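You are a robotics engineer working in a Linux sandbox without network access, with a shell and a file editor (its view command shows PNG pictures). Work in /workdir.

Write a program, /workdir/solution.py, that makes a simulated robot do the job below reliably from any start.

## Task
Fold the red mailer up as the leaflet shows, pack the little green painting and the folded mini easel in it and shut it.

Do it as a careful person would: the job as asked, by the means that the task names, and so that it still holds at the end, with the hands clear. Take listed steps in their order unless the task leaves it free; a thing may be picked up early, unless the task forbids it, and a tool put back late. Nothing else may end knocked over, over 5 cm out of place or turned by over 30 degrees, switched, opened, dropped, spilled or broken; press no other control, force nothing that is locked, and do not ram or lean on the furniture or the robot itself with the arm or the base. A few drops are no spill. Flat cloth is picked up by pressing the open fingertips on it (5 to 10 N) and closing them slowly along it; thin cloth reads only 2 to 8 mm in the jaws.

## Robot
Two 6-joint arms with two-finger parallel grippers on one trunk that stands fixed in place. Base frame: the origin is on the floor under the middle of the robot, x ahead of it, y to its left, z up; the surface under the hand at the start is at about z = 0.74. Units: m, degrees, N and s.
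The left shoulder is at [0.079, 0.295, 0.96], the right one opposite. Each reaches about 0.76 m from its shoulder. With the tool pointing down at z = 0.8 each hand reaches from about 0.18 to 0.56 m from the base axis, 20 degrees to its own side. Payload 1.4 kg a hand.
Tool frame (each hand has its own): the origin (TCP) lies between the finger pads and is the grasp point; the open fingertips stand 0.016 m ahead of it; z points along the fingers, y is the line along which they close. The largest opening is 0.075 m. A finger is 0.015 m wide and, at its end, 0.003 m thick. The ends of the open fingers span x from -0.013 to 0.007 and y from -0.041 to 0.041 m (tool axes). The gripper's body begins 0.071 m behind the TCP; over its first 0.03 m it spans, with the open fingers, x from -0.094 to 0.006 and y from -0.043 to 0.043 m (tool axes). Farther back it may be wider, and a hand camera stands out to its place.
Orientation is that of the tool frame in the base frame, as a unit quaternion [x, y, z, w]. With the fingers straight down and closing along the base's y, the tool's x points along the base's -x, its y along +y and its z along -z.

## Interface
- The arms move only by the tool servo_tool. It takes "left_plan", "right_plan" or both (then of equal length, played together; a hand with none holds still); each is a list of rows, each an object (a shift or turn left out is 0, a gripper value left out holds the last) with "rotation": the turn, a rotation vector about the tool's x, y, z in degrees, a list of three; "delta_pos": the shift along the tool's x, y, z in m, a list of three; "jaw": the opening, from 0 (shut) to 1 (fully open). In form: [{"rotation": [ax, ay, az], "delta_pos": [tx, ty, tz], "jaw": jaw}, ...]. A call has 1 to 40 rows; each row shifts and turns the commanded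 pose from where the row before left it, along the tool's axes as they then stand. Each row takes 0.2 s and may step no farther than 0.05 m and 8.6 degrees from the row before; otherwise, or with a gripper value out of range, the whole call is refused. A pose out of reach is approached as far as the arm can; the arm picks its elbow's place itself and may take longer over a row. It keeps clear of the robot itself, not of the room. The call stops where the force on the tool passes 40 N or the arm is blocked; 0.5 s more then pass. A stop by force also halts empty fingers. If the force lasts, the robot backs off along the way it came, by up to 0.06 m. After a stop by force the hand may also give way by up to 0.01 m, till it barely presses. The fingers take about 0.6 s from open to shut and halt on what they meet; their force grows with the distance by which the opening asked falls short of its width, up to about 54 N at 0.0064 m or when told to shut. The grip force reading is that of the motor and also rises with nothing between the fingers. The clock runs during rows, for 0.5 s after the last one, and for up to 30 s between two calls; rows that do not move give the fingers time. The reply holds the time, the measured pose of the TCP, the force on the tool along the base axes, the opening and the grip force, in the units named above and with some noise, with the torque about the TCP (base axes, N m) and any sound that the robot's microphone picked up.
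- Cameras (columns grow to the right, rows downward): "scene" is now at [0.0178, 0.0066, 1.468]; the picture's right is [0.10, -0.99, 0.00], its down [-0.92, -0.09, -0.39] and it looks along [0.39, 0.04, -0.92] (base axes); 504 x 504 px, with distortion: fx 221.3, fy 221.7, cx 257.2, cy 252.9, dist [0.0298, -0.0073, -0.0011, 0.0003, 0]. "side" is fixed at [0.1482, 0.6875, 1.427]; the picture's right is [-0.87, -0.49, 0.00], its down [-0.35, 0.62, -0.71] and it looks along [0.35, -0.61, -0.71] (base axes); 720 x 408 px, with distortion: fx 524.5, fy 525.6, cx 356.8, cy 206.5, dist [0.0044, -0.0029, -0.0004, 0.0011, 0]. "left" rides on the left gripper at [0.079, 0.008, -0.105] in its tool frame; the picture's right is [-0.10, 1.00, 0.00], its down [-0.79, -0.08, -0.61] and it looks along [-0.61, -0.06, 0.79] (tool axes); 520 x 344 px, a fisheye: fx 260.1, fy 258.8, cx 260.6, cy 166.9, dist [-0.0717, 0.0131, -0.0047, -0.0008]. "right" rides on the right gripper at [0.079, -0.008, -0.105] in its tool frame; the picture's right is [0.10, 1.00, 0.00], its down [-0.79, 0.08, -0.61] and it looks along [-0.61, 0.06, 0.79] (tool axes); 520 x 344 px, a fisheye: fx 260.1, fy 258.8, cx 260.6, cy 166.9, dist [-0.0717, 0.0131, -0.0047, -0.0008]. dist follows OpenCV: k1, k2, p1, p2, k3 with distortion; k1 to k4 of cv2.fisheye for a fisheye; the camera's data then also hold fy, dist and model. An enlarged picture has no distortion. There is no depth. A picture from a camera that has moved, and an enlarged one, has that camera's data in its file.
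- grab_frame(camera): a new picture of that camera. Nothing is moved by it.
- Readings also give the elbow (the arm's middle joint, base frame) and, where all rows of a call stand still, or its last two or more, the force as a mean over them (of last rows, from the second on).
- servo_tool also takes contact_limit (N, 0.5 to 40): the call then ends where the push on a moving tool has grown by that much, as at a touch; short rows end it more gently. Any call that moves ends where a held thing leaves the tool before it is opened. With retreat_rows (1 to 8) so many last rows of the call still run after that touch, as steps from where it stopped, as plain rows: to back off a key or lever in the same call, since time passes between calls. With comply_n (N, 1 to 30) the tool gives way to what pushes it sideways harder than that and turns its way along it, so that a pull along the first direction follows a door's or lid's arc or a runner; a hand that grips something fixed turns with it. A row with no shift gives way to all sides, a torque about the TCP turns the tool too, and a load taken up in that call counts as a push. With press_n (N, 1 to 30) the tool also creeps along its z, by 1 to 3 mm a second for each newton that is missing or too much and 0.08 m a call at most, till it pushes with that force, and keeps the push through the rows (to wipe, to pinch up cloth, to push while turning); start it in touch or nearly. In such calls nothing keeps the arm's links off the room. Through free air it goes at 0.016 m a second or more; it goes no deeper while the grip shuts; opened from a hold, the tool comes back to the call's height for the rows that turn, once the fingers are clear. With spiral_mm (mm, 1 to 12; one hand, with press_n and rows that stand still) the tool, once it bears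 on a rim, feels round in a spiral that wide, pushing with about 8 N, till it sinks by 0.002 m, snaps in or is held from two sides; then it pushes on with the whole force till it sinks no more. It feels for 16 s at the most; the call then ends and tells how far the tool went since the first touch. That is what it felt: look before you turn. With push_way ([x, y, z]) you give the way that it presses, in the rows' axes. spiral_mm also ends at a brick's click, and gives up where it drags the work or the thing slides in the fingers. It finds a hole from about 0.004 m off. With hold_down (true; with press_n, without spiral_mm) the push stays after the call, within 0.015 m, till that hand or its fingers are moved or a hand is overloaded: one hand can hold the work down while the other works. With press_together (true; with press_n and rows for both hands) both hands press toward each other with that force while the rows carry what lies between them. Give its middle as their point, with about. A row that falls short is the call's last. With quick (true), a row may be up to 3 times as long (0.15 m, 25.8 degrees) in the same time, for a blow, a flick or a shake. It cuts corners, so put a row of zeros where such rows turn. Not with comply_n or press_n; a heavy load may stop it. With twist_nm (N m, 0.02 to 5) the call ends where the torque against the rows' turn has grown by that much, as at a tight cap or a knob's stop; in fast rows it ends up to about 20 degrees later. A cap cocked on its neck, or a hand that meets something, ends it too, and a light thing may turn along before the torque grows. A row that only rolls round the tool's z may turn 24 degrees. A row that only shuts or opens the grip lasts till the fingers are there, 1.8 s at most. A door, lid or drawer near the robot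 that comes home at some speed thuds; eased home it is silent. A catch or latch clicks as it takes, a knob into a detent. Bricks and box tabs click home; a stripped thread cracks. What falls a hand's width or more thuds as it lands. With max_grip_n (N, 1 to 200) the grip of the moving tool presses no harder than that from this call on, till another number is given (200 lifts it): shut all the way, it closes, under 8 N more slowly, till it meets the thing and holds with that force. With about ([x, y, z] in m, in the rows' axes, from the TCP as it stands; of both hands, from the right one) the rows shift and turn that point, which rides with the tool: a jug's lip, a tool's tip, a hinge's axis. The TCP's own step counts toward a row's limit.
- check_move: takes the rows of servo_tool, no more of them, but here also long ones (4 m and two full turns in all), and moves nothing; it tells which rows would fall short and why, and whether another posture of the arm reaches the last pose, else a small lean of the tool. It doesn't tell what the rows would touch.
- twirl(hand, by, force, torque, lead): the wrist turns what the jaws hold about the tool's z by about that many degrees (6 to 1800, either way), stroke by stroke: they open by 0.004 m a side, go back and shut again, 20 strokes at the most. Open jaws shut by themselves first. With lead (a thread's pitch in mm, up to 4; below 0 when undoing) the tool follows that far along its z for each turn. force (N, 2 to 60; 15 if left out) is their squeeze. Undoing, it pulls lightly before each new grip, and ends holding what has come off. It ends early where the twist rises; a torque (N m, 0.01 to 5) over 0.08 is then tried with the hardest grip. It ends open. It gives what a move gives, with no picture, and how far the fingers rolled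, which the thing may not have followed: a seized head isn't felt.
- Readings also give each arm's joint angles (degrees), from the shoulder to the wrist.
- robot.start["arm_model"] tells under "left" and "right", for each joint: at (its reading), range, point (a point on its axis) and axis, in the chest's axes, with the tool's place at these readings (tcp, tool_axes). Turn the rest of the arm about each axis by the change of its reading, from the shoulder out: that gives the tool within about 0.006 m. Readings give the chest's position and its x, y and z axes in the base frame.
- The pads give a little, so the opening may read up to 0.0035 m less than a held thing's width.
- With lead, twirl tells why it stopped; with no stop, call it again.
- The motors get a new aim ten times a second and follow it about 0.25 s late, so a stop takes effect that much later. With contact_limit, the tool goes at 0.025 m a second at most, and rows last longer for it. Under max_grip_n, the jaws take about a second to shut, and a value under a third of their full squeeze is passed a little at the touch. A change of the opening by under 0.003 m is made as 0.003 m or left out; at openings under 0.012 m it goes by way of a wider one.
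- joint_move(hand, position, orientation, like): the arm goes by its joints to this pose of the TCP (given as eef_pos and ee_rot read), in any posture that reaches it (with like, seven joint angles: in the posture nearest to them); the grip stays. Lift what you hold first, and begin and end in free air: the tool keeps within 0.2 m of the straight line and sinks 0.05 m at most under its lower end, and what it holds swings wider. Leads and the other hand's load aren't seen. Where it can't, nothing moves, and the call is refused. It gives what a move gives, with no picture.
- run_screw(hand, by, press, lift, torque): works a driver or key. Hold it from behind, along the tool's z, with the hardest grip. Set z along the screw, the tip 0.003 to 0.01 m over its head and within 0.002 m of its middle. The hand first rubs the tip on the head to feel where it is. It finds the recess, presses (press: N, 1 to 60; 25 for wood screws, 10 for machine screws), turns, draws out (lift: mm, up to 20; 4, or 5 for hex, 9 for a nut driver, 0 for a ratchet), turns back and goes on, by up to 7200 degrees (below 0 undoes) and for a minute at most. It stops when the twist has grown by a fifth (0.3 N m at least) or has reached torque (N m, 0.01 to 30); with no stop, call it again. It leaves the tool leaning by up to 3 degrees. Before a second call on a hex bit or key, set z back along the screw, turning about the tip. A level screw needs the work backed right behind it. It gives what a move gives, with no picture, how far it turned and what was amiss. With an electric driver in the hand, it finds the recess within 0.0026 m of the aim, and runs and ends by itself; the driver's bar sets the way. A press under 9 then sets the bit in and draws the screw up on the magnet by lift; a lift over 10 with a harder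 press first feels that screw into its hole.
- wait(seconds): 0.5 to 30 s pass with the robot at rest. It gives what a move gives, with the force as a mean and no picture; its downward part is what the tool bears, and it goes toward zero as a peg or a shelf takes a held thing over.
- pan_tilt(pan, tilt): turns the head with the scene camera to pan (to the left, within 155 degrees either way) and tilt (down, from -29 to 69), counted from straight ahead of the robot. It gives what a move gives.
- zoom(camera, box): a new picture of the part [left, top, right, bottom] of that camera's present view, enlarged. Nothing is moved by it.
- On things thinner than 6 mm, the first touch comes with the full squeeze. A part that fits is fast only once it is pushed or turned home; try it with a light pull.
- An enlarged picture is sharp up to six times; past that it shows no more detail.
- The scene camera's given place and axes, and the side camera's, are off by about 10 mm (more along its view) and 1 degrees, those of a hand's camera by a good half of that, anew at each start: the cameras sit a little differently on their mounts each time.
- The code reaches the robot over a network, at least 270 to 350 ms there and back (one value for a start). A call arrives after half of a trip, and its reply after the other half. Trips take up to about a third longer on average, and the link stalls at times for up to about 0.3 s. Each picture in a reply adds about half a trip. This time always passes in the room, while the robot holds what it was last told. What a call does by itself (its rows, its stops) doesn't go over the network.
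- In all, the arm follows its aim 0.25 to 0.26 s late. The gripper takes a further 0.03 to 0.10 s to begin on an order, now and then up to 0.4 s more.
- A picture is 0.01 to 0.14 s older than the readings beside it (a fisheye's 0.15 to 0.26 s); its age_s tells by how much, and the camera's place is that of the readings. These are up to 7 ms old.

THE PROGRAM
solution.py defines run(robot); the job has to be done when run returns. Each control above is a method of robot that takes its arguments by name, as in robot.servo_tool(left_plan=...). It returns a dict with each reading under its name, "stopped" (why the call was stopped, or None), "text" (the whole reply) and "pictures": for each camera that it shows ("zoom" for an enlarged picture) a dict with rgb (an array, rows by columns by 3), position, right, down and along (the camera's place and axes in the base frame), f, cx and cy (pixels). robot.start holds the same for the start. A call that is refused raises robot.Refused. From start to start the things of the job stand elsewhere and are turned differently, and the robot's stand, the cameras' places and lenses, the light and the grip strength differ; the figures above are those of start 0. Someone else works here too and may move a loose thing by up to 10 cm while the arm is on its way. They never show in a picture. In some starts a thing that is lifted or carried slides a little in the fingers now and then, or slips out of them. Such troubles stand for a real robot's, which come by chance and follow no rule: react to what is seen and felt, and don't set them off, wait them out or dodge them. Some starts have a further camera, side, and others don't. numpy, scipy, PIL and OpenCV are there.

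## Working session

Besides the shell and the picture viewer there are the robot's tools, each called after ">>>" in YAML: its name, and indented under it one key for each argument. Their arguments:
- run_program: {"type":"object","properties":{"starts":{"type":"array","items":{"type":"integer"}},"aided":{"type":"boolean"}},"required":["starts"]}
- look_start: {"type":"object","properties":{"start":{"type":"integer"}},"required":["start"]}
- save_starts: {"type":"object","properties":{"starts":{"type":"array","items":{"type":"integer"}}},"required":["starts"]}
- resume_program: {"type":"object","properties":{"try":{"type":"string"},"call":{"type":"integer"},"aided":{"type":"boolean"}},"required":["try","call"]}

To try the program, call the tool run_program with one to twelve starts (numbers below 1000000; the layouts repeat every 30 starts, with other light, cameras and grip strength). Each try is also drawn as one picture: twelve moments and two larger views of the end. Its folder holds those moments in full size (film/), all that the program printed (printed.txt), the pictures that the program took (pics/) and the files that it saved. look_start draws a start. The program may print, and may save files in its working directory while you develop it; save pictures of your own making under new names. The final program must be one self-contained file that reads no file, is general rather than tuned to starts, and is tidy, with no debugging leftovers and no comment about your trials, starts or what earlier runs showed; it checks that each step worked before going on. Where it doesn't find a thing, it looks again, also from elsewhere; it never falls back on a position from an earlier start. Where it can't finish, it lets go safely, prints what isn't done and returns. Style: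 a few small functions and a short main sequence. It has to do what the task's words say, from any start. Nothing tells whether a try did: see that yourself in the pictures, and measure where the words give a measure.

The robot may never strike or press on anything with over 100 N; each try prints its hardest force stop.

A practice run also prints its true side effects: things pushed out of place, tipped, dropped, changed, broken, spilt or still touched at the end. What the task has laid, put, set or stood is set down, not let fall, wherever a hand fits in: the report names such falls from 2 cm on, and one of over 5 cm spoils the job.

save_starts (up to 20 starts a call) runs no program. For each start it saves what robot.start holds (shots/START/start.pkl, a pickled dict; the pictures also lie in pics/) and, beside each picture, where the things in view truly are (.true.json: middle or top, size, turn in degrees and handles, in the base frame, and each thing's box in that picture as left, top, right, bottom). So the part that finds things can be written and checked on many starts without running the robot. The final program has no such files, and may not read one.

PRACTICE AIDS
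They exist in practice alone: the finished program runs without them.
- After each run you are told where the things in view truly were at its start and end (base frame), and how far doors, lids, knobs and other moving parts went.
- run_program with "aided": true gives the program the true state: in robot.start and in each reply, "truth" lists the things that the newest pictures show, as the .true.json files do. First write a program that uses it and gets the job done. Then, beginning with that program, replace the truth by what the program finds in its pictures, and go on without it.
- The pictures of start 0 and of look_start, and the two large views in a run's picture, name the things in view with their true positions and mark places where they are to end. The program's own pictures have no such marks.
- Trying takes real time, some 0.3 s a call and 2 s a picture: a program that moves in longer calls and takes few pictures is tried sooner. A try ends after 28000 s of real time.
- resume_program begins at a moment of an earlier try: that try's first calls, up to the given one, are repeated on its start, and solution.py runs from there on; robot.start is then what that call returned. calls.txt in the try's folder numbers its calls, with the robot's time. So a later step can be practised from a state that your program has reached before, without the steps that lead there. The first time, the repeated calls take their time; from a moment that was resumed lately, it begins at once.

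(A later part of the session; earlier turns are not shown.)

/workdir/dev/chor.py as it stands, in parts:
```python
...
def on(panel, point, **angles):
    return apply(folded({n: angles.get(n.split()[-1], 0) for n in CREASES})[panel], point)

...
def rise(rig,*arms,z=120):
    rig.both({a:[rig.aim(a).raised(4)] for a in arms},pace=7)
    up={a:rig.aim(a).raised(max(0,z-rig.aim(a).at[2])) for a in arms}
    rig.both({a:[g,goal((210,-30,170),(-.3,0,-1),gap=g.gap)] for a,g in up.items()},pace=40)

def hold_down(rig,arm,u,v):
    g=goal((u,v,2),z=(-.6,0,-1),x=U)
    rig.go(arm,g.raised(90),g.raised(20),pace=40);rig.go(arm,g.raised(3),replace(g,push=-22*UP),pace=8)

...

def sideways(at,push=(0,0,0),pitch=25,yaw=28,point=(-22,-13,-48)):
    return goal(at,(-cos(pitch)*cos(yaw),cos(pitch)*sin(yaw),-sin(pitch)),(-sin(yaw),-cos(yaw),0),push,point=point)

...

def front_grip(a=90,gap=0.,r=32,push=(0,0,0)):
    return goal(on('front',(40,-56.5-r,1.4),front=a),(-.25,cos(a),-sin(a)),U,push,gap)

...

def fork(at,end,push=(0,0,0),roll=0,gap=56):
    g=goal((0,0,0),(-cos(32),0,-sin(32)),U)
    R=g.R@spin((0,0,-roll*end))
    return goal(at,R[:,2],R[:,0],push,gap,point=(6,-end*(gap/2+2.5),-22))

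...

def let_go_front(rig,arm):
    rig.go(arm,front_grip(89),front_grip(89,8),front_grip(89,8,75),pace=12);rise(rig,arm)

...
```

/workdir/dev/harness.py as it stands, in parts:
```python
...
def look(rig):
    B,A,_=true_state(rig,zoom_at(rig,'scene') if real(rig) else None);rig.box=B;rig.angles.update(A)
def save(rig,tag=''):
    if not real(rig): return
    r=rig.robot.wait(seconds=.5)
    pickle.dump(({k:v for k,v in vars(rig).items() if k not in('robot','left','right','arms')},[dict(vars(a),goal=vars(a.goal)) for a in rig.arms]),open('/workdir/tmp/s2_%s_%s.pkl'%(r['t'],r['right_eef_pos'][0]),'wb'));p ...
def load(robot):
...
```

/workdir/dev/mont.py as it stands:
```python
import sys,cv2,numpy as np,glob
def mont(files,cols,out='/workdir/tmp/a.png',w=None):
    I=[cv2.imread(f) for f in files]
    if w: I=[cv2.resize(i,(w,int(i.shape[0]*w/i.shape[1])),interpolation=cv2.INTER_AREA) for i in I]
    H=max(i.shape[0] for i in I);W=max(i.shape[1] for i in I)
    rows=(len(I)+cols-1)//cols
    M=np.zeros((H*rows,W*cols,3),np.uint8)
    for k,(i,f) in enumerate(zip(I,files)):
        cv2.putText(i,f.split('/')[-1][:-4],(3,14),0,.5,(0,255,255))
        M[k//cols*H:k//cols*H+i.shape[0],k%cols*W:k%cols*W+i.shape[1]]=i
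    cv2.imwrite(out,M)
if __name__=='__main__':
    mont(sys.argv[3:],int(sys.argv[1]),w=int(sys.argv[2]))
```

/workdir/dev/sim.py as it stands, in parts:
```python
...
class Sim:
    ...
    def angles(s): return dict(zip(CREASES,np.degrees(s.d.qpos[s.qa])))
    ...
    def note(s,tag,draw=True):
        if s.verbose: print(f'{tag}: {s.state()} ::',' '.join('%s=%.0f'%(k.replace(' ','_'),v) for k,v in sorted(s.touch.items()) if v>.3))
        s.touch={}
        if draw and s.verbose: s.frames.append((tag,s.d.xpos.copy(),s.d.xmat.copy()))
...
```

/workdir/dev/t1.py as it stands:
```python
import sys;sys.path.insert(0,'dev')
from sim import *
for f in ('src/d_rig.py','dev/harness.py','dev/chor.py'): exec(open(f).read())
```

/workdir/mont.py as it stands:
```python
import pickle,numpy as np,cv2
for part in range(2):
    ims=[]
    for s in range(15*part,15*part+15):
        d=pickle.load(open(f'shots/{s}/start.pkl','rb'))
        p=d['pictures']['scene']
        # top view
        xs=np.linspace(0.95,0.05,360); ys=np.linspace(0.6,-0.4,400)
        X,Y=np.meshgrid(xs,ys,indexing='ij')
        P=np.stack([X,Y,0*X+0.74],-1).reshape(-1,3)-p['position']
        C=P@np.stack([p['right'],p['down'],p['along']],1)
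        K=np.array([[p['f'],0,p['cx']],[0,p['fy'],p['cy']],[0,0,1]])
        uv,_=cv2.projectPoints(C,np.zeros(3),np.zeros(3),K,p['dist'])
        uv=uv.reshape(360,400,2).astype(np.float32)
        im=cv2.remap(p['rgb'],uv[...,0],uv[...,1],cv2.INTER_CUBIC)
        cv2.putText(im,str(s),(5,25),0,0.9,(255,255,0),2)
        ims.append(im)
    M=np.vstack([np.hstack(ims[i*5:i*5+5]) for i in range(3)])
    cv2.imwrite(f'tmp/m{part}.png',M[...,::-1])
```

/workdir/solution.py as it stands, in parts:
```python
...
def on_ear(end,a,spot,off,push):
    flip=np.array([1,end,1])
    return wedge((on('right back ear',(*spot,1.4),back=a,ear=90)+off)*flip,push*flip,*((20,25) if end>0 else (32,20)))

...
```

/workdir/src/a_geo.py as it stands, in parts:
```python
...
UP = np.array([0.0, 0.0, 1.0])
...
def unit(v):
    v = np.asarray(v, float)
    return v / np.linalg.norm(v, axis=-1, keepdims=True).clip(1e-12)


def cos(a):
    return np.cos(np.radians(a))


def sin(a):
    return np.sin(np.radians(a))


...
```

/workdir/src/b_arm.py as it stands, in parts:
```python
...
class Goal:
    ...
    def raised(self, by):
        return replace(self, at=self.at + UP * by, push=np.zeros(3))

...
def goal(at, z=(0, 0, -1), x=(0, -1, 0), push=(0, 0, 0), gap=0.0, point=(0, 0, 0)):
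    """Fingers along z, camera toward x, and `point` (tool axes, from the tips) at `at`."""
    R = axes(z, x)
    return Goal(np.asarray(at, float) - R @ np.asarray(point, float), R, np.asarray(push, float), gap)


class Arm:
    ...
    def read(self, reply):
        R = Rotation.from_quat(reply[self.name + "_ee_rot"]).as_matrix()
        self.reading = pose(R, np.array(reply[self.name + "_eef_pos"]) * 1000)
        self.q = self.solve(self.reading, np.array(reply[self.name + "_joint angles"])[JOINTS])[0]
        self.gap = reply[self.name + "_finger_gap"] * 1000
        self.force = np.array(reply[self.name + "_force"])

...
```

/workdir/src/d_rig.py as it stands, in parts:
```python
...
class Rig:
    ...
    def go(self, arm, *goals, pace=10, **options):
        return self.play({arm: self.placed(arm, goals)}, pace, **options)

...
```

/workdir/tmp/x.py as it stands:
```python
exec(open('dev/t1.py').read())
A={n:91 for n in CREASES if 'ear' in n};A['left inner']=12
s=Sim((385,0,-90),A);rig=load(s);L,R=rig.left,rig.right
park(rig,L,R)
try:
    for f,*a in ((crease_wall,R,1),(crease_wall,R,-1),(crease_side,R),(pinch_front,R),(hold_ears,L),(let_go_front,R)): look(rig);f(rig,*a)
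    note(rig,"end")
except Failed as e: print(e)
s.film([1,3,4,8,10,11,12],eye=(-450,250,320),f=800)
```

```bash
cd /workdir && python3 - <<'E'
s=open('dev/chor.py').read()
a=s.index("def fork");b=s.index('def let_go_front');s=s[:a]+s[b:]
a=s.index("def sideways");b=s.index('def front_grip')
s=s[:a]+'''def on_ear(end,a,spot,gap,press=0,off=0,drag=0):
    p=on('right back ear',(*spot,1.4),back=a,ear=94)
    out=unit((p-(0,56.5,1.4))*[0,1,1]);flip=np.array([1,end,1]);pitch=np.interp(a,(0,60),(42,30))
    return goal((p+off*out)*flip,(-cos(pitch),0,-sin(pitch)),U,(drag*np.cross(U,out)-press*out)*flip,gap,point=(6,-end*(gap/2 if gap else np.interp(a,(50,70),(-5,5))),-22))

def crease_wall(rig,arm,end):
    def at(a,*k): return on_ear(end,a,(124,105),0,*k)
    other=rig.other(arm);hold_down(rig,other,35,0)
    rig.go(arm,at(0,0,15).raised(70),at(0,0,15),pace=30)
    rig.go(arm,at(0,3),*[at(a,5,0,2.5) for a in range(0,61,10)]);note(rig,'w60','side')
    rig.go(arm,*[at(a,5,0,2.5) for a in (70,80,90,97)]);note(rig,'w95','side')
    rig.go(arm,*[at(a,2) for a in (85,70,55)],at(42),at(42,0,15),pace=15)
    rise(rig,arm,other);note(rig,'wall')

def hold_ears(rig,arm):
    def at(a,*k): return on_ear(1,a,(103,112.5),62,*k)
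    a=rig.angles['back']
    rig.go(arm,at(a,0,12).raised(60),at(a,0,12),pace=30);note(rig,'over','side',r=130)
    rig.go(arm,at(a,6),*[at(b,10,0,3*(b-a)/(92-a)) for b in np.linspace(a,92,9)],pace=7);note(rig,'drag','side',r=130)
    g=at(92);g.at[1]=0
    rig.go(arm,replace(g,push=np.array([0,-3,-8.])),replace(g,push=-22*UP),pace=5);note(rig,'press','side',r=130)

'''+s[b:]
open('dev/chor.py','w').write(s)
E
sed -i 's/A={n:91/A={n:95/; s/(let_go_front,R))/(let_go_front,R),(roll_side,R))/; s/s.film(.*/s.film([0,1,4,10,11,12,13],eye=(-350,350,320),f=800)/' tmp/x.py; ./px | cut -c1-250
```

```text
w60: box 384 -0 -0 y-91 t0 back=55 rfe=95 rbe=98 lfe=95 lbe=95 li=12 :: R.a0|right_back_ear=20
w95: box 384 -0 -0 y-91 t0 back=90 rfe=95 rbe=101 lfe=95 lbe=95 li=12 :: L.link4|flap=2 R.a0|right_back_ear=7 R.b0|right_back_ear=13
wall: box 384 -0 -0 y-91 t0 back=41 rfe=95 rbe=95 lfe=95 lbe=95 li=12 :: L.link4|flap=1 R.a0|right_back_ear=5 R.b0|right_back_ear=12
w60: box 385 -0 -0 y-90 t0 front=62 back=41 rfe=97 rbe=95 lfe=95 lbe=95 li=12 :: R.b0|right_front_ear=12
w95: box 385 -0 -0 y-90 t0 front=92 back=41 rfe=97 rbe=95 lfe=95 lbe=95 li=12 :: R.a0|right_front_ear=16 R.b0|right_front_ear=9
wall: box 385 -0 -0 y-90 t0 front=47 back=41 rfe=95 rbe=95 lfe=95 lbe=95 li=12 :: R.a0|right_front_ear=11 R.b0|right_front_ear=8
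arc: box 385 -0 -0 y-90 t0 front=47 back=41 rfe=95 rbe=95 rt=8 ri=41 lfe=95 lbe=95 li=12 :: R.a0|right_inner=19 
lip: box 385 -0 -0 y-90 t0 front=47 back=41 rfe=95 rbe=95 ri=17 lfe=95 lbe=95 li=12 :: R.a0|right_inner=8
side up: box 385 -0 -0 y-90 t0 front=47 back=41 rfe=95 rbe=95 ro=79 rt=11 ri=38 lfe=95 lbe=95 li=12 :: R.a0|right_inner=10
side: box 385 -0 -0 y-90 t0 front=47 back=41 rfe=95 rbe=95 ro=40 ri=17 lfe=95 lbe=95 li=12 :: R.a0|right_inner=5
over: box 387 1 -0 y-90 t0 front=88 back=41 rfe=95 rbe=95 ro=40 ri=17 lfe=95 lbe=95 li=12 :: 
drag: box 386 1 -0 y-89 t0 front=89 back=77 rfe=95 rbe=95 ro=40 ri=17 lfe=95 lbe=102 li=12 :: L.a0|left_back_ear=12 
press: box 386 1 -0 y-89 t0 front=89 back=87 rfe=95 rbe=95 ro=40 ri=17 lfe=95 lbe=101 li=12 :: L.a0|left_back_ear=19 L.a3|left_wing=3 L.b0|left_front_ear=7 
up: box 386 1 -0 y-89 t0 front=89 back=87 rfe=95 rbe=95 ro=75 rt=6 ri=27 lfe=95 lbe=100 li=12 :: L.a0|left_back_ear=20 L.a3|left_wing=1 L.b0|left_front_ear=10 R.a0|right_inner=1 
o60: box 386 1 -0 y-89 t0 front=89 back=87 rfe=95 rbe=95 ro=90 rt=29 ri=39 lfe=95 lbe=100 li=12 :: L.a0|left_back_ear=19 L.b0|left_front_ear=9 R.a0|right_inner=3
o120: box 386 1 -0 y-89 t0 front=88 back=87 rfe=95 rbe=95 ro=91 rt=84 ri=37 lfe=95 lbe=100 li=12 :: L.a0|left_back_ear=18 L.b0|left_front_ear=9 R.a0|right_inner=3
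deep: box 386 1 -0 y-89 t0 front=88 back=87 rfe=94 rbe=93 ro=89 rt=96 ri=38 lfe=95 lbe=99 li=12 :: L.a0|left_back_ear=18 L.b0|left_front_ear=9 R.a0|right_inner=5 R.b1|right_outer=6
g20: box 386 1 -0 y-89 t0 front=88 back=87 rfe=92 rbe=92 ro=90 rt=99 ri=66 lfe=94 lbe=99 li=12 :: L.a0|left_back_ear=18 L.b0|left_front_ear=10 R.a0|right_inner=4 R.b0|right_outer=10 R.b1|right_outer=3
   >> click
g0: box 386 1 -0 y-89 t0 front=88 back=87 rfe=91 rbe=91 ro=90 rt=97 ri=84 lfe=94 lbe=99 li=12 :: L.a0|left_back_ear=18 L.b0|left_front_ear=10 R.a0|right_inner=44 R.a1|right_inner=45 R.b0|right_outer=50 R.b1|right_outer=43
end: box 386 1 -0 y-89 t0 front=88 back=87 rfe=91 rbe=91 ro=90 rt=97 ri=84 lfe=94 lbe=99 li=12 :: 
```

```bash
cd /workdir && grep " 126.0 s" runs/035*/calls.txt; cat > dev/f1.py <<'E'
def run(robot):
    rig=load(robot);L,R=rig.left,rig.right
    for f,*a in STEPS(L,R): look(rig);f(rig,*a);save(rig,f.__name__)
E
cat > st <<'E'
#!/bin/sh
cd /workdir; echo "def STEPS(L,R): return [$1]" > tmp/steps.py; ./mk2 dev/f1.py tmp/steps.py
E
chmod +x st; ./st "(crease_ear,L,1),(crease_ear,L,-1),(lip,L),(crease_wall,R,1),(crease_wall,R,-1),(crease_side,R),(pinch_front,R),(hold_ears,L),(let_go_front,R),(roll_side,R)"
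```

```text
58 126.0 s wait
```

>>> resume_program:
  try: "035_start14"
  call: 58
  aided: true

```text
start 14: the program crashed; ended at 361 s after 101 calls; force stops 1, the hardest at 40 N; side effects: mailer is still touched; picture: runs/036_start14/film.png
truly, at the start (base frame, m): red mailer middle [0.397, 0.016, 0.741], turned -98.0 degrees; little green painting middle [0.405, -0.271, 0.748], turned 179.0 degrees; red mailer inside top [0.401, 0.016, 0.743], turned -98.0 degrees; folded mini easel middle [0.51, -0.235, 0.749], turned -61.0 degrees; drain hopper middle [0.335, 0.54, 0.765], turned -90.0 degrees; red mailer right inner wall middle [0.37, -0.165, 0.741], turned to 0.0 degrees (shut 90.0, open 0.0); catch beaker middle [0.335, 0.315, 0.775], turned -90.0 degrees; red mailer right wall top middle [0.375, -0.133, 0.741], turned to 0.0 degrees (shut 90.0, open 0.0); thumb nut middle [0.431, 0.315, 0.757], turned -90.0 degrees; red mailer right outer wall middle [0.38, -0.1, 0.741], turned to -0.0 degrees (shut 90.0, open 0.0); thumb nut middle [0.483, 0.315, 0.757], turned -90.0 degrees; spacer tube middle [0.529, 0.315, 0.787], turned -90.0 degrees; red mailer right back ear middle [0.465, -0.104, 0.741], turned to 0.0 degrees (shut 90.0, open 0.0); red mailer right front ear middle [0.297, -0.08, 0.741], turned to -0.0 degrees (shut 90.0, open 0.0); peg board middle [0.505, 0.315, 0.753], turned -90.0 degrees; spacer tube middle [0.579, 0.315, 0.787], turned -90.0 degrees
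truly, at the end (base frame, m): red mailer middle [0.444, 0.057, 0.766], turned -49.0 degrees; little green painting middle [0.405, -0.271, 0.748], turned 179.0 degrees; red mailer inside top [0.447, 0.06, 0.766], turned -49.0 degrees; folded mini easel middle [0.51, -0.235, 0.749], turned -61.0 degrees; red mailer front wall middle [0.4, 0.018, 0.819], turned to 47.8 degrees (shut 90.0, open 0.0); red mailer left back ear middle [0.447, 0.169, 0.77], turned to 95.7 degrees (shut 90.0, open 0.0); red mailer back wall middle [0.505, 0.11, 0.745], turned to 32.5 degrees (shut 90.0, open 0.0); red mailer right front ear middle [0.473, -0.029, 0.825], turned to 94.7 degrees (shut 90.0, open 0.0); red mailer left front ear middle [0.364, 0.096, 0.825], turned to 95.2 degrees (shut 90.0, open 0.0); red mailer left outer wall middle [0.367, 0.146, 0.767], turned to 1.1 degrees (shut 90.0, open 0.0); red mailer left wall top middle [0.345, 0.171, 0.768], turned to 2.7 degrees (shut 90.0, open 0.0); red mailer right back ear middle [0.556, 0.045, 0.769], turned to 95.2 degrees (shut 90.0, open 0.0); red mailer right outer wall middle [0.524, -0.029, 0.773], turned to 16.5 degrees (shut 90.0, open 0.0); red mailer lid middle [0.568, 0.165, 0.755], turned to -0.2 degrees (shut 90.0, open 0.0); red mailer left inner wall middle [0.327, 0.196, 0.774], turned to 9.5 degrees (shut 90.0, open 0.0); red mailer left lid wing middle [0.503, 0.24, 0.755], turned to 0.1 degrees (shut 90.0, open 0.0)
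truly, parts that move: red mailer right inner wall turns from 90 (shut) to 0 (open) degrees: 0 at the start, 0 to 31.5 on the way, 26.6 at the end; red mailer right wall top turns from 90 (shut) to 0 (open) degrees: 0 at the start, -0.1 to 16.1 on the way, 5.3 at the end; red mailer right outer wall turns from 90 (shut) to 0 (open) degrees: -0 at the start, -0 to 17.3 on the way, 16.5 at the end; red mailer right back ear turns from 90 (shut) to 0 (open) degrees: 0 at the start, 0 to 172 on the way, 95.2 at the end; red mailer right front ear turns from 90 (shut) to 0 (open) degrees: -0 at the start, -0 to 172 on the way, 94.7 at the end; red mailer left inner wall turns from 90 (shut) to 0 (open) degrees: 0 at the start, 0 to 28.1 on the way, 9.5 at the end; red mailer left front ear turns from 90 (shut) to 0 (open) degrees: -0 at the start, -0 to 172 on the way, 95.2 at the end; red mailer left wall top turns from 90 (shut) to 0 (open) degrees: 0 at the start, 0 to 16.7 on the way, 2.7 at the end

SAVED crease_side 327.0
   >> right hand out of reach, approached as far as the arm can: row 1 (row 1: the arm would meet the robot's body; short by 0.009 m and 0.0 degrees)
SAVED pinch_front 340.5
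over | box 0 0 y0 t30 | front=45 back=34 rfe=95 ro=17 rt=5 lfe=95 lbe=96 lt=3 li=10 | R[ 3 -1 -4] f[ 1 -1  1] g0.0 L[-12   7  16] f[ 1 -1  1] g62.0
drag | box -15 -7 y18 t26 | front=58 back=34 rfe=95 rbe=95 ro=17 lfe=104 lbe=96 lt=3 li=10 | R[ 6 -6 -5] f[ 2 -1  0] g0.0 L[-2  7 -1] f[ 2  4 -1] g61.9
press | box -29 -3 y29 t27 | front=55 back=33 rfe=95 rbe=95 ro=17 lfe=99 lbe=96 lt=3 li=10 | R[ 6 -6 -5] f[0 0 1] g0.0 L[  8   1 -15] f[ 0 -1  1] g62.0
SAVED hold_ears 356.2
Traceback (most recent call last):
  File "solution.py", line 283, in play
    rows = {arm.name + "_plan": [arm.row(path[min(i, len(path) - 1)])
                                 ~~~~~~~^^^^^^^^^^^^^^^^^^^^^^^^^^^^^
  File "solution.py", line 172, in row
    raise Failed(f"the {self.name} hand cannot reach {g.at.round()}")
<run_path>.Failed: the right hand cannot reach [ 478. -140.  903.]

The above exception was the direct cause of the following exception:

Traceback (most recent call last):
  File "solution.py", line 464, in run
    for f,*a in STEPS(L,R): look(rig);f(rig,*a);save(rig,f.__name__)
                                      ~^^^^^^^^
  File "solution.py", line 437, in let_go_front
    rig.go(arm,front_grip(89),front_grip(89,8),front_grip(89,8,75),pace=12);rise(rig,arm)
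                                                                            ~~~~^^^^^^^^^
  File "solution.py", line 381, in rise
    rig.both({a:[g,goal((210,-30,170),(-.3,0,-1),gap=g.gap)] for a,g in up.items()},pace=40)
    ~~~~~~~~^^^^^^^^^^^^^^^^^^^^^^^^^^^^^^^^^^^^^^^^^^^^^^^^^^^^^^^^^^^^^^^^^^^^^^^^^^^^^^^^
  File "solution.py", line 304, in both
    return self.play({arm: self.placed(arm, goals) for arm, goals in plans.items()}, pace, **options)
           ~~~~~~~~~^^^^^^^^^^^^^^^^^^^^^^^^^^^^^^^^^^^^^^^^^^^^^^^^^^^^^^^^^^^^^^^^^^^^^^^^^^^^^^^^^
  File "solution.py", line 328, in _p
    n=len(s.heard);r=_play(s,*a,**k)
                     ~~~~~^^^^^^^^^^
  File "solution.py", line 290, in play
    raise Failed(str(error)) from error
<run_path>.Failed: the right hand cannot reach [ 478. -140.  903.]
```

```bash
cd /workdir && head -30 runs/036*/printed.txt | cut -c1-220; ls runs/036*/pics/*.png | xargs -n1 basename | tr '\n' ' '; cat > dev/f1.py <<'E'
def run(robot):
    rig=load(robot);L,R=rig.left,rig.right
    try:
        for f,*a in STEPS(L,R): look(rig);f(rig,*a);save(rig,f.__name__)
    except Failed as e: print('FAILED',e)
E
cat > sv <<'E'
#!/bin/sh
d=$(ls -d /workdir/runs/${1}* | tail -1); echo $d; grep SAVED $d/printed.txt | while read a n t; do echo -n "$n:$(grep " $t s wait" $d/calls.txt | cut -d' ' -f1) "; done; echo
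E
chmod +x sv; ./sv
```

```text
arc | box 0 0 y0 t0 | rbe=95 lbe=42 | R[ 4 -7 -4] f[ 4 -2 27] g0.0 L[ 0 -5 -5] f[ 7 -4  3] g0.0
flat | box 0 0 y0 t0 | rbe=95 lbe=172 | R[ 4 -7 -4] f[ 4 -1 27] g0.0 L[ 1 -2  2] f[ 3 -4 11] g0.0
ear | box -1 -0 y0 t0 | rfe=95 | R[0 1 0] f[-1  2  0] g0.0 L[ 0 -1  0] f[0 3 0] g0.0
SAVED crease_ear 163.0
arc | box 0 0 y0 t0 | rfe=95 rbe=95 lfe=48 lbe=96 | R[ 8 -6 -4] f[ 5 -1 33] g0.0 L[-2 -1 -1] f[ 6 -2  5] g0.0
flat | box 0 0 y0 t0 | rfe=95 rbe=95 lfe=172 lbe=96 | R[ 8 -6 -4] f[ 8 -2 32] g0.0 L[ 2 -2  1] f[ 3  0 13] g0.0
ear | box 0 0 y0 t0 | rfe=95 lfe=95 | R[ 0  1 -1] f[ 1 -2 -1] g0.0 L[2 1 0] f[ 0 -3 -1] g0.0
SAVED crease_ear 199.6
arc | box 0 0 y0 t0 | rfe=95 rbe=95 lfe=95 lbe=96 lt=17 li=28 | R[ 7 -7 -4] f[ 5 -2 27] g0.0 L[ 1  0 -2] f[ 7 -3  4] g0.0
lip | box 0 0 y0 t0 | rfe=95 lfe=95 lt=2 li=9 | R[-1  1  0] f[-1  2  0] g0.0 L[-1 -1  1] f[0 2 0] g0.0
SAVED lip 228.4
w60 | box 0 -1 y-1 t0 | back=44 rbe=96 lfe=95 lbe=96 lt=2 li=9 | R[ 1 16  1] f[0 6 4] g0.0 L[ 3 -7 -2] f[ 4 -2 28] g0.0
w95 | box 0 -1 y-1 t0 | back=82 lid=-6 rfe=95 rbe=104 lfe=95 lbe=96 lt=2 | R[-5 16 10] f[ 2  1 10] g0.0 L[ 3 -7 -2] f[ 2 -2 27] g0.0
wall | box 0 -1 y-1 t0 | rfe=95 lfe=95 lt=2 li=9 | R[ 0  3 -1] f[-1 -1 -2] g0.0 L[1 3 1] f[-1 -4  0] g0.0
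SAVED crease_wall 259.5
w60 | box 1 3 y2 t0 | front=39 back=35 rfe=104 rbe=95 lfe=95 lbe=96 lt=3 li=9 | R[  0 -21   1] f[ 2 -7  8] g0.0 L[ 2 -5 -2] f[ 4 -1 28] g0.0
w95 | box 1 3 y2 t0 | front=92 back=35 rfe=103 rbe=95 lfe=95 lbe=96 lt=3 li=9 | R[-3 -5  5] f[1 0 9] g0.0 L[ 2 -5 -2] f[ 3 -2 27] g0.0
wall | box 1 3 y2 t0 | rfe=95 lfe=95 lt=3 li=9 | R[-1  2 -1] f[ 1 -2  0] g0.0 L[1 2 0] f[ 0 -3  0] g0.0
SAVED crease_wall 290.6
arc | box 0 0 y0 t0 | front=44 back=35 rfe=95 rbe=95 rt=16 ri=32 lfe=95 lbe=96 lt=3 | R[ 1  0 -1] f[5 1 4] g0.0 L[ 3 -7 -4] f[ 3 -2 27] g0.0
lip | box 0 0 y0 t0 | front=44 back=35 rfe=95 rbe=95 rt=2 ri=12 lfe=95 lbe=96 lt=3 | R[ 5 -7 -1] f[ 0  0 -1] g0.0 L[ 3 -7 -4] f[ 5 -1 28] g0.0
   >> stopped in row 9 (right hand): the force on the tool passed its limit at 40 N (the readings are from after the stop); the commanded pose is now the measured one
side up | box 0 0 y0 t0 | front=44 back=35 rfe=95 rbe=95 rt=2 ri=12 lfe=95 lbe=96 lt=3 | R[0 0 0] f[-1  2  0] g0.0 L[ 0 -3  2] f[ 2  0 12] g0.0
side | box -2 1 y0 t0 | rfe=95 ro=17 rt=5 ri=27 lfe=95 lt=3 li=10 | R[ 2 -2 -1] f[ 1  0 -2] g0.0 L[-2 10  2] f[-1 -3 -1] g0.0
SAVED crease_side 327.0
   >> right hand out of reach, approached as far as the arm can: row 1 (row 1: the arm would meet the robot's body; short by 0.009 m and 0.0 degrees)
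SAVED pinch_front 340.5
over | box 0 0 y0 t30 | front=45 back=34 rfe=95 ro=17 rt=5 lfe=95 lbe=96 lt=3 li=10 | R[ 3 -1 -4] f[ 1 -1  1] g0.0 L[-12   7  16] f[ 1 -1  1] g62.0
drag | box -15 -7 y18 t26 | front=58 back=34 rfe=95 rbe=95 ro=17 lfe=104 lbe=96 lt=3 li=10 | R[ 6 -6 -5] f[ 2 -1  0] g0.0 L[-2  7 -1] f[ 2  4 -1] g61.9
press | box -29 -3 y29 t27 | front=55 back=33 rfe=95 rbe=95 ro=17 lfe=99 lbe=96 lt=3 li=10 | R[ 6 -6 -5] f[0 0 1] g0.0 L[  8   1 -15] f[ 0 -1  1] g62.0
080_zoom.png 097_zoom.png 099_zoom.png 115_zoom.png 118_zoom.png 132_zoom.png 138_zoom.png 140_zoom.png 147_zoom.png 153_zoom.png 155_zoom.png 162_zoom.png 173_zoom.png 180_zoom.png 187_zoom.png 189_zoom.png 191_zoom.png 193_zoom.png 195_zoom.png /workdir/runs/036_start14
crease_ear:73 crease_ear:88 lip:100 crease_wall:113 crease_wall:126 crease_side:142 pinch_front:148 hold_ears:156 
```

```bash
cd /workdir && d=runs/036_start14/pics; python3 dev/mont.py 3 500 $d/138_zoom.png $d/140_zoom.png $d/153_zoom.png $d/155_zoom.png $d/173_zoom.png $d/180_zoom.png
```

```text
(no output)
```

View /workdir/tmp/a.png

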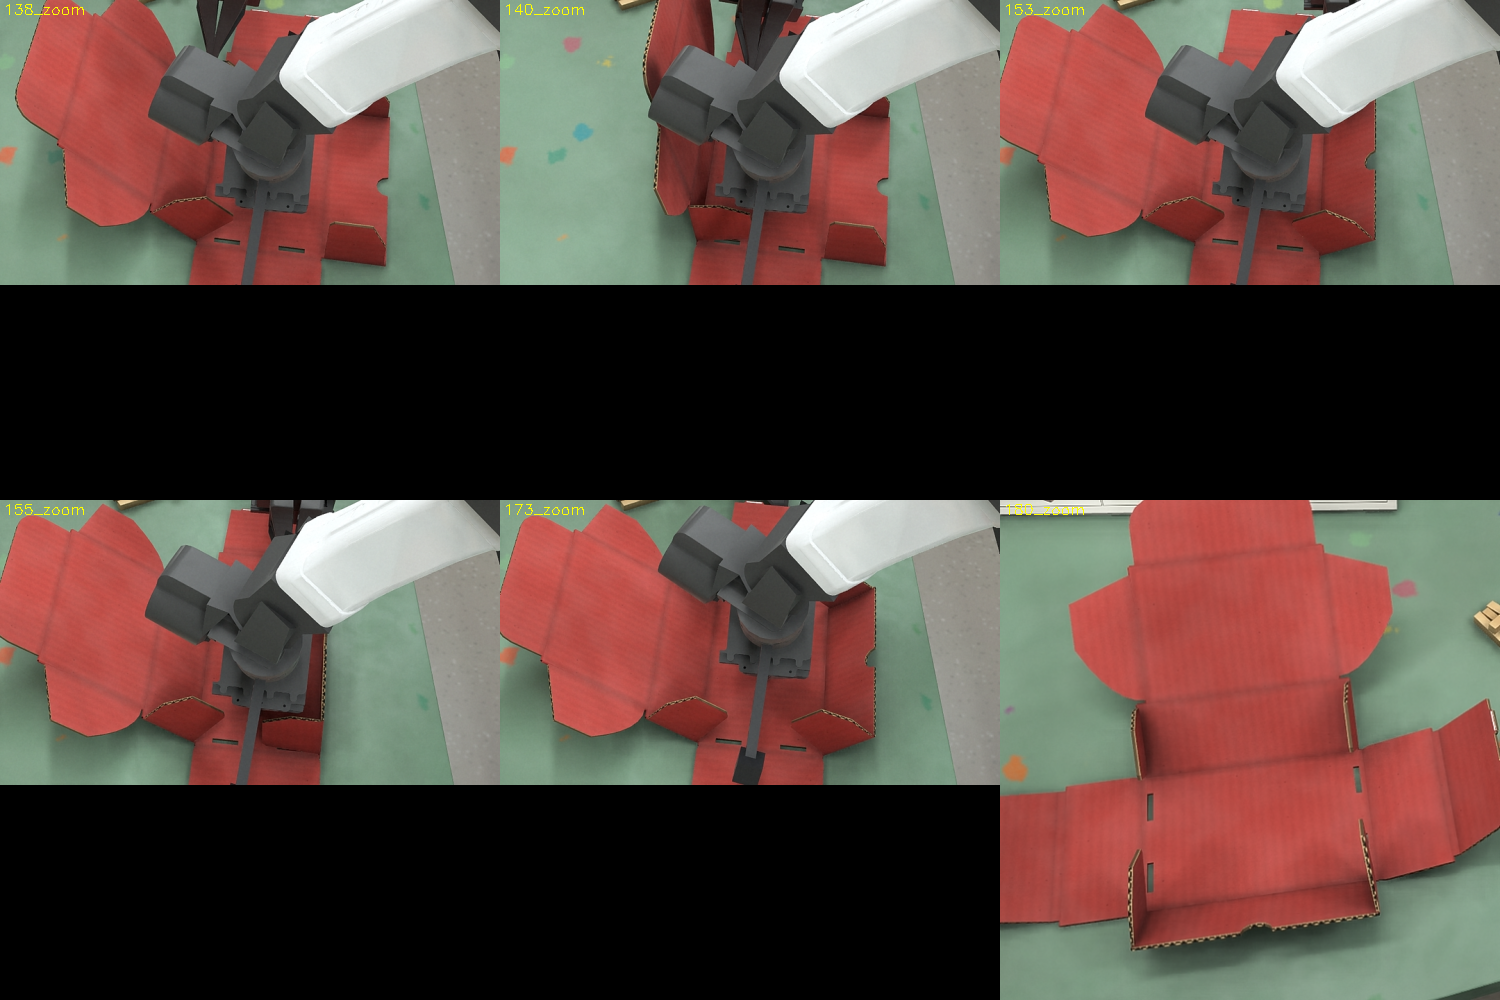

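```bash
cd /workdir; ls; ls dev src tmp | head -150; cat src/a_geo.py src/b_arm.py
```

```text
an1.py
an2.py
an3.py
an4.py
an5.py
an6.py
dev
geo.py
last
mk
mk2
mont.py
pics
px
runs
shots
solution.py
src
st
start0
summ.py
sv
tmp
dev:
an_probe.py
an_probe2.py
an_probe3.py
base.py
cal0.py
chor.py
chor0.py
e1.py
e2.py
e3.py
e4.py
e5.py
e6.py
e7.py
e8.py
e9.py
f1.py
harness.py
log.py
mock.py
mont.py
rig0.py
rig1.py
sim.py
t1.py
vis0.py

src:
a_geo.py
b_arm.py
c_model.py
d_rig.py

tmp:
a.png
m0.png
m1.png
probe.pkl
r.py
s2_126.0_0.337.pkl
s2_159.9_0.3368.pkl
s2_163.0_0.3363.pkl
s2_193.2_0.3272.pkl
s2_199.6_0.3369.pkl
s2_221.8_0.3258.pkl
s2_228.4_0.3374.pkl
s2_259.5_0.3385.pkl
s2_290.6_0.3342.pkl
s2_327.0_0.3414.pkl
s2_340.5_0.3297.pkl
s2_356.2_0.325.pkl
s2_93.1_0.3354.pkl
st_0.0_0.3586.pkl
st_100.0_0.4562.pkl
st_104.1_0.5459.pkl
st_107.0_0.3689.pkl
st_107.3_0.3307.pkl
st_117.5_0.4621.pkl
st_117.8_0.4616.pkl
st_123.3_0.3645.pkl
st_130.6_0.2978.pkl
st_146.2_0.2571.pkl
st_147.5_0.3065.pkl
st_357.4_0.3724.pkl
st_53.1_0.1151.pkl
st_58.0_0.3015.pkl
st_67.4_0.1146.pkl
st_71.9_0.3015.pkl
st_82.6_0.5516.pkl
st_95.6_0.3719.pkl
st_96.5_0.3286.pkl
st_96.7_0.2541.pkl
st_99.7_0.4698.pkl
steps.py
ticket0
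ticket1
ticket2
x.py
y.py
"""Fold the red mailer, pack the painting and the easel in it and shut it.

Lengths are in millimetres and angles in degrees. The mailer's own frame has its origin
under the middle of its base: u runs to its right wall, v to its lid and z up. Hand
motions are written for the right hand in that frame and mirrored for the left one.
"""
from dataclasses import dataclass, replace

import cv2
import numpy as np
from scipy.optimize import least_squares
from scipy.spatial.transform import Rotation

UP = np.array([0.0, 0.0, 1.0])


class Failed(Exception):
    """A step could not be done."""


# ---------------------------------------------------------------- geometry

def unit(v):
    v = np.asarray(v, float)
    return v / np.linalg.norm(v, axis=-1, keepdims=True).clip(1e-12)


def cos(a):
    return np.cos(np.radians(a))


def sin(a):
    return np.sin(np.radians(a))


def wrap(a, period=360):
    return (a + period / 2) % period - period / 2


def spin(w):
    """Rotation matrix of a rotation vector in degrees."""
    return cv2.Rodrigues(np.radians(np.asarray(w, float)))[0]


def unspin(R):
    return Rotation.from_matrix(R).as_rotvec(degrees=True)


def pose(R=np.eye(3), p=(0, 0, 0)):
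    T = np.eye(4)
    T[:3, :3], T[:3, 3] = R, p
    return T


def planar(x, y, yaw, z=0.0):
    return pose(spin(UP * yaw), (x, y, z))


def inverse(T):
    return pose(T[:3, :3].T, -T[:3, :3].T @ T[:3, 3])


def apply(T, points):
    return np.asarray(points, float) @ T[:3, :3].T + T[:3, 3]


def axes(z, x):
    """Right-handed axes with this z, and x as near to the given one as it can be."""
    z, x = unit(z), np.asarray(x, float)
    x = unit(x - z * (x @ z))
    return np.stack([x, np.cross(z, x), z], 1)


# ---------------------------------------------------------------- arms

JOINTS = [0, 1, 3, 4, 5, 6]
STIFFNESS = np.radians([450e3, 330e3, 330e3, 20e3, 18e3, 10e3])    # N mm per degree
FRICTION_LAG = np.array([0.0, 0.25, 0.25, 0.5, 0.5, 0.8])
TIP = np.array([0.0, 0.0, 16.0])
FULL_GAP = 75.0


@dataclass
class Goal:
    """A place for the point between the fingertips, with the force that it is to exert."""
    at: np.ndarray
    R: np.ndarray
    push: np.ndarray
    gap: float

    def moved(self, T):
        return Goal(apply(T, self.at), T[:3, :3] @ self.R, T[:3, :3] @ self.push, self.gap)

    def raised(self, by):
        return replace(self, at=self.at + UP * by, push=np.zeros(3))

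    def toward(self, other, t):
        R = self.R @ spin(t * unspin(self.R.T @ other.R))
        return Goal(self.at + t * (other.at - self.at), R, self.push + t * (other.push - self.push),
                    self.gap + t * (other.gap - self.gap))


def goal(at, z=(0, 0, -1), x=(0, -1, 0), push=(0, 0, 0), gap=0.0, point=(0, 0, 0)):
    """Fingers along z, camera toward x, and `point` (tool axes, from the tips) at `at`."""
    R = axes(z, x)
    return Goal(np.asarray(at, float) - R @ np.asarray(point, float), R, np.asarray(push, float), gap)


class Arm:
    """Kinematics of one arm, and what is known of the errors in its readings."""

    def __init__(self, name, start):
        model = start["arm_model"][name]
        chest = pose(np.array(start["chest axes"]).T, np.array(start["chest position"]) * 1000)
        self.name, self.side = name, 1 if name == "right" else -1
        self.zero = np.array(model["at"])[JOINTS]
        self.limits = np.array(model["range"])[JOINTS].T
        self.points = apply(chest, np.array(model["point"])[JOINTS] * 1000)
        self.axes = unit(np.array(model["axis"])[JOINTS]) @ chest[:3, :3].T
        tool = Rotation.from_matrix(np.array(model["tool_axes"]).T).as_matrix()
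        self.tool = chest @ pose(tool, np.array(model["tcp"]) * 1000)
        self.offsets, self.shift, self.lag = np.zeros(6), np.zeros(3), np.zeros(6)
        self.read(start)
        self.anchor()

    def chain(self, q):
        """Tool pose, joint axes and joint points at the joint angles q."""
        R, p, joint_axes, joint_points = np.eye(3), np.zeros(3), [], []
        for axis, point, angle in zip(self.axes, self.points, q - self.zero):
            joint_axes.append(R @ axis)
            joint_points.append(R @ point + p)
            turn = spin(axis * angle)
            p, R = p + R @ (point - turn @ point), R @ turn
        return pose(R, p) @ self.tool, np.array(joint_axes), np.array(joint_points)

    def solve(self, target, q):
        """Joint angles for a tool pose, from the guess q, and whether they reach it."""
        for _ in range(40):
            T, joint_axes, joint_points = self.chain(q)
            miss = np.r_[target[:3, 3] - T[:3, 3], 3 * unspin(target[:3, :3] @ T[:3, :3].T)]
            if np.abs(miss).max() < 0.03:
                break
            J = np.vstack([np.radians(np.cross(joint_axes, T[:3, 3] - joint_points)).T, 3 * joint_axes.T])
            step = np.linalg.solve(J.T @ J + 0.003 * np.eye(6), J.T @ miss)
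            q = np.clip(q + step * min(1, 20 / np.abs(step).max()), *self.limits)
        return q, np.linalg.norm(miss) < 1

    def posture(self, g, guess=(0, 40, 100, 45, 90, 0)):
        """True joint angles that put the fingers at a goal in the base frame."""
        return self.solve(pose(g.R, g.at - g.R @ TIP - self.shift), np.array(guess, float))

    def read(self, reply):
        R = Rotation.from_quat(reply[self.name + "_ee_rot"]).as_matrix()
        self.reading = pose(R, np.array(reply[self.name + "_eef_pos"]) * 1000)
        self.q = self.solve(self.reading, np.array(reply[self.name + "_joint angles"])[JOINTS])[0]
        self.gap = reply[self.name + "_finger_gap"] * 1000
        self.force = np.array(reply[self.name + "_force"])

    def true_pose(self, q=None):
        return pose(p=self.shift) @ self.chain((self.q if q is None else q) + self.offsets)[0]

    def anchor(self):
        """Take the measured pose as the commanded one, as the robot does after a stop."""
        T = self.true_pose()
        self.command, self.aimed = self.reading, self.q + self.offsets
        self.goal = Goal(apply(T, TIP), T[:3, :3], np.zeros(3), min(max(self.gap, 0), FULL_GAP))

    def row(self, g):
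        """The servo row to a nearby goal, allowing for the joints' give and friction."""
        q, reached = self.posture(g, self.aimed)
        if not reached:
            raise Failed(f"the {self.name} hand cannot reach {g.at.round()}")
        T, joint_axes, joint_points = self.chain(q)
        torque = np.cross(joint_axes, apply(T, TIP) - joint_points) @ g.push
        self.lag = np.clip(self.lag + 2 * (q - self.aimed), -FRICTION_LAG, FRICTION_LAG)
        sent = np.clip(q + torque / STIFFNESS + self.lag - self.offsets, self.limits[0] + 0.5, self.limits[1] - 0.5)
        command = self.chain(sent)[0]
        step = inverse(self.command) @ command
        self.command, self.aimed, self.goal = command, q, g
        return {"delta_pos": (step[:3, 3] / 1000).tolist(), "rotation": unspin(step[:3, :3]).tolist(),
                "jaw": float(np.clip(g.gap / FULL_GAP, 0, 1))}

    def path(self, goals, pace):
        """Goals no farther apart than `pace` along straight lines through the given ones."""
        path, last = [], self.goal
        for g in goals:
            turn = np.linalg.norm(unspin(last.R.T @ g.R))
            length = np.linalg.norm(g.at - last.at) + 1.5 * np.linalg.norm(g.push - last.push)
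            n = int(max(length / pace, turn / min(6.5, pace / 2), abs(g.gap - last.gap) / min(20, 2 * pace))) + 1
            path += [last.toward(g, (i + 1) / n) for i in range(n)]
            last = g
        return path
```

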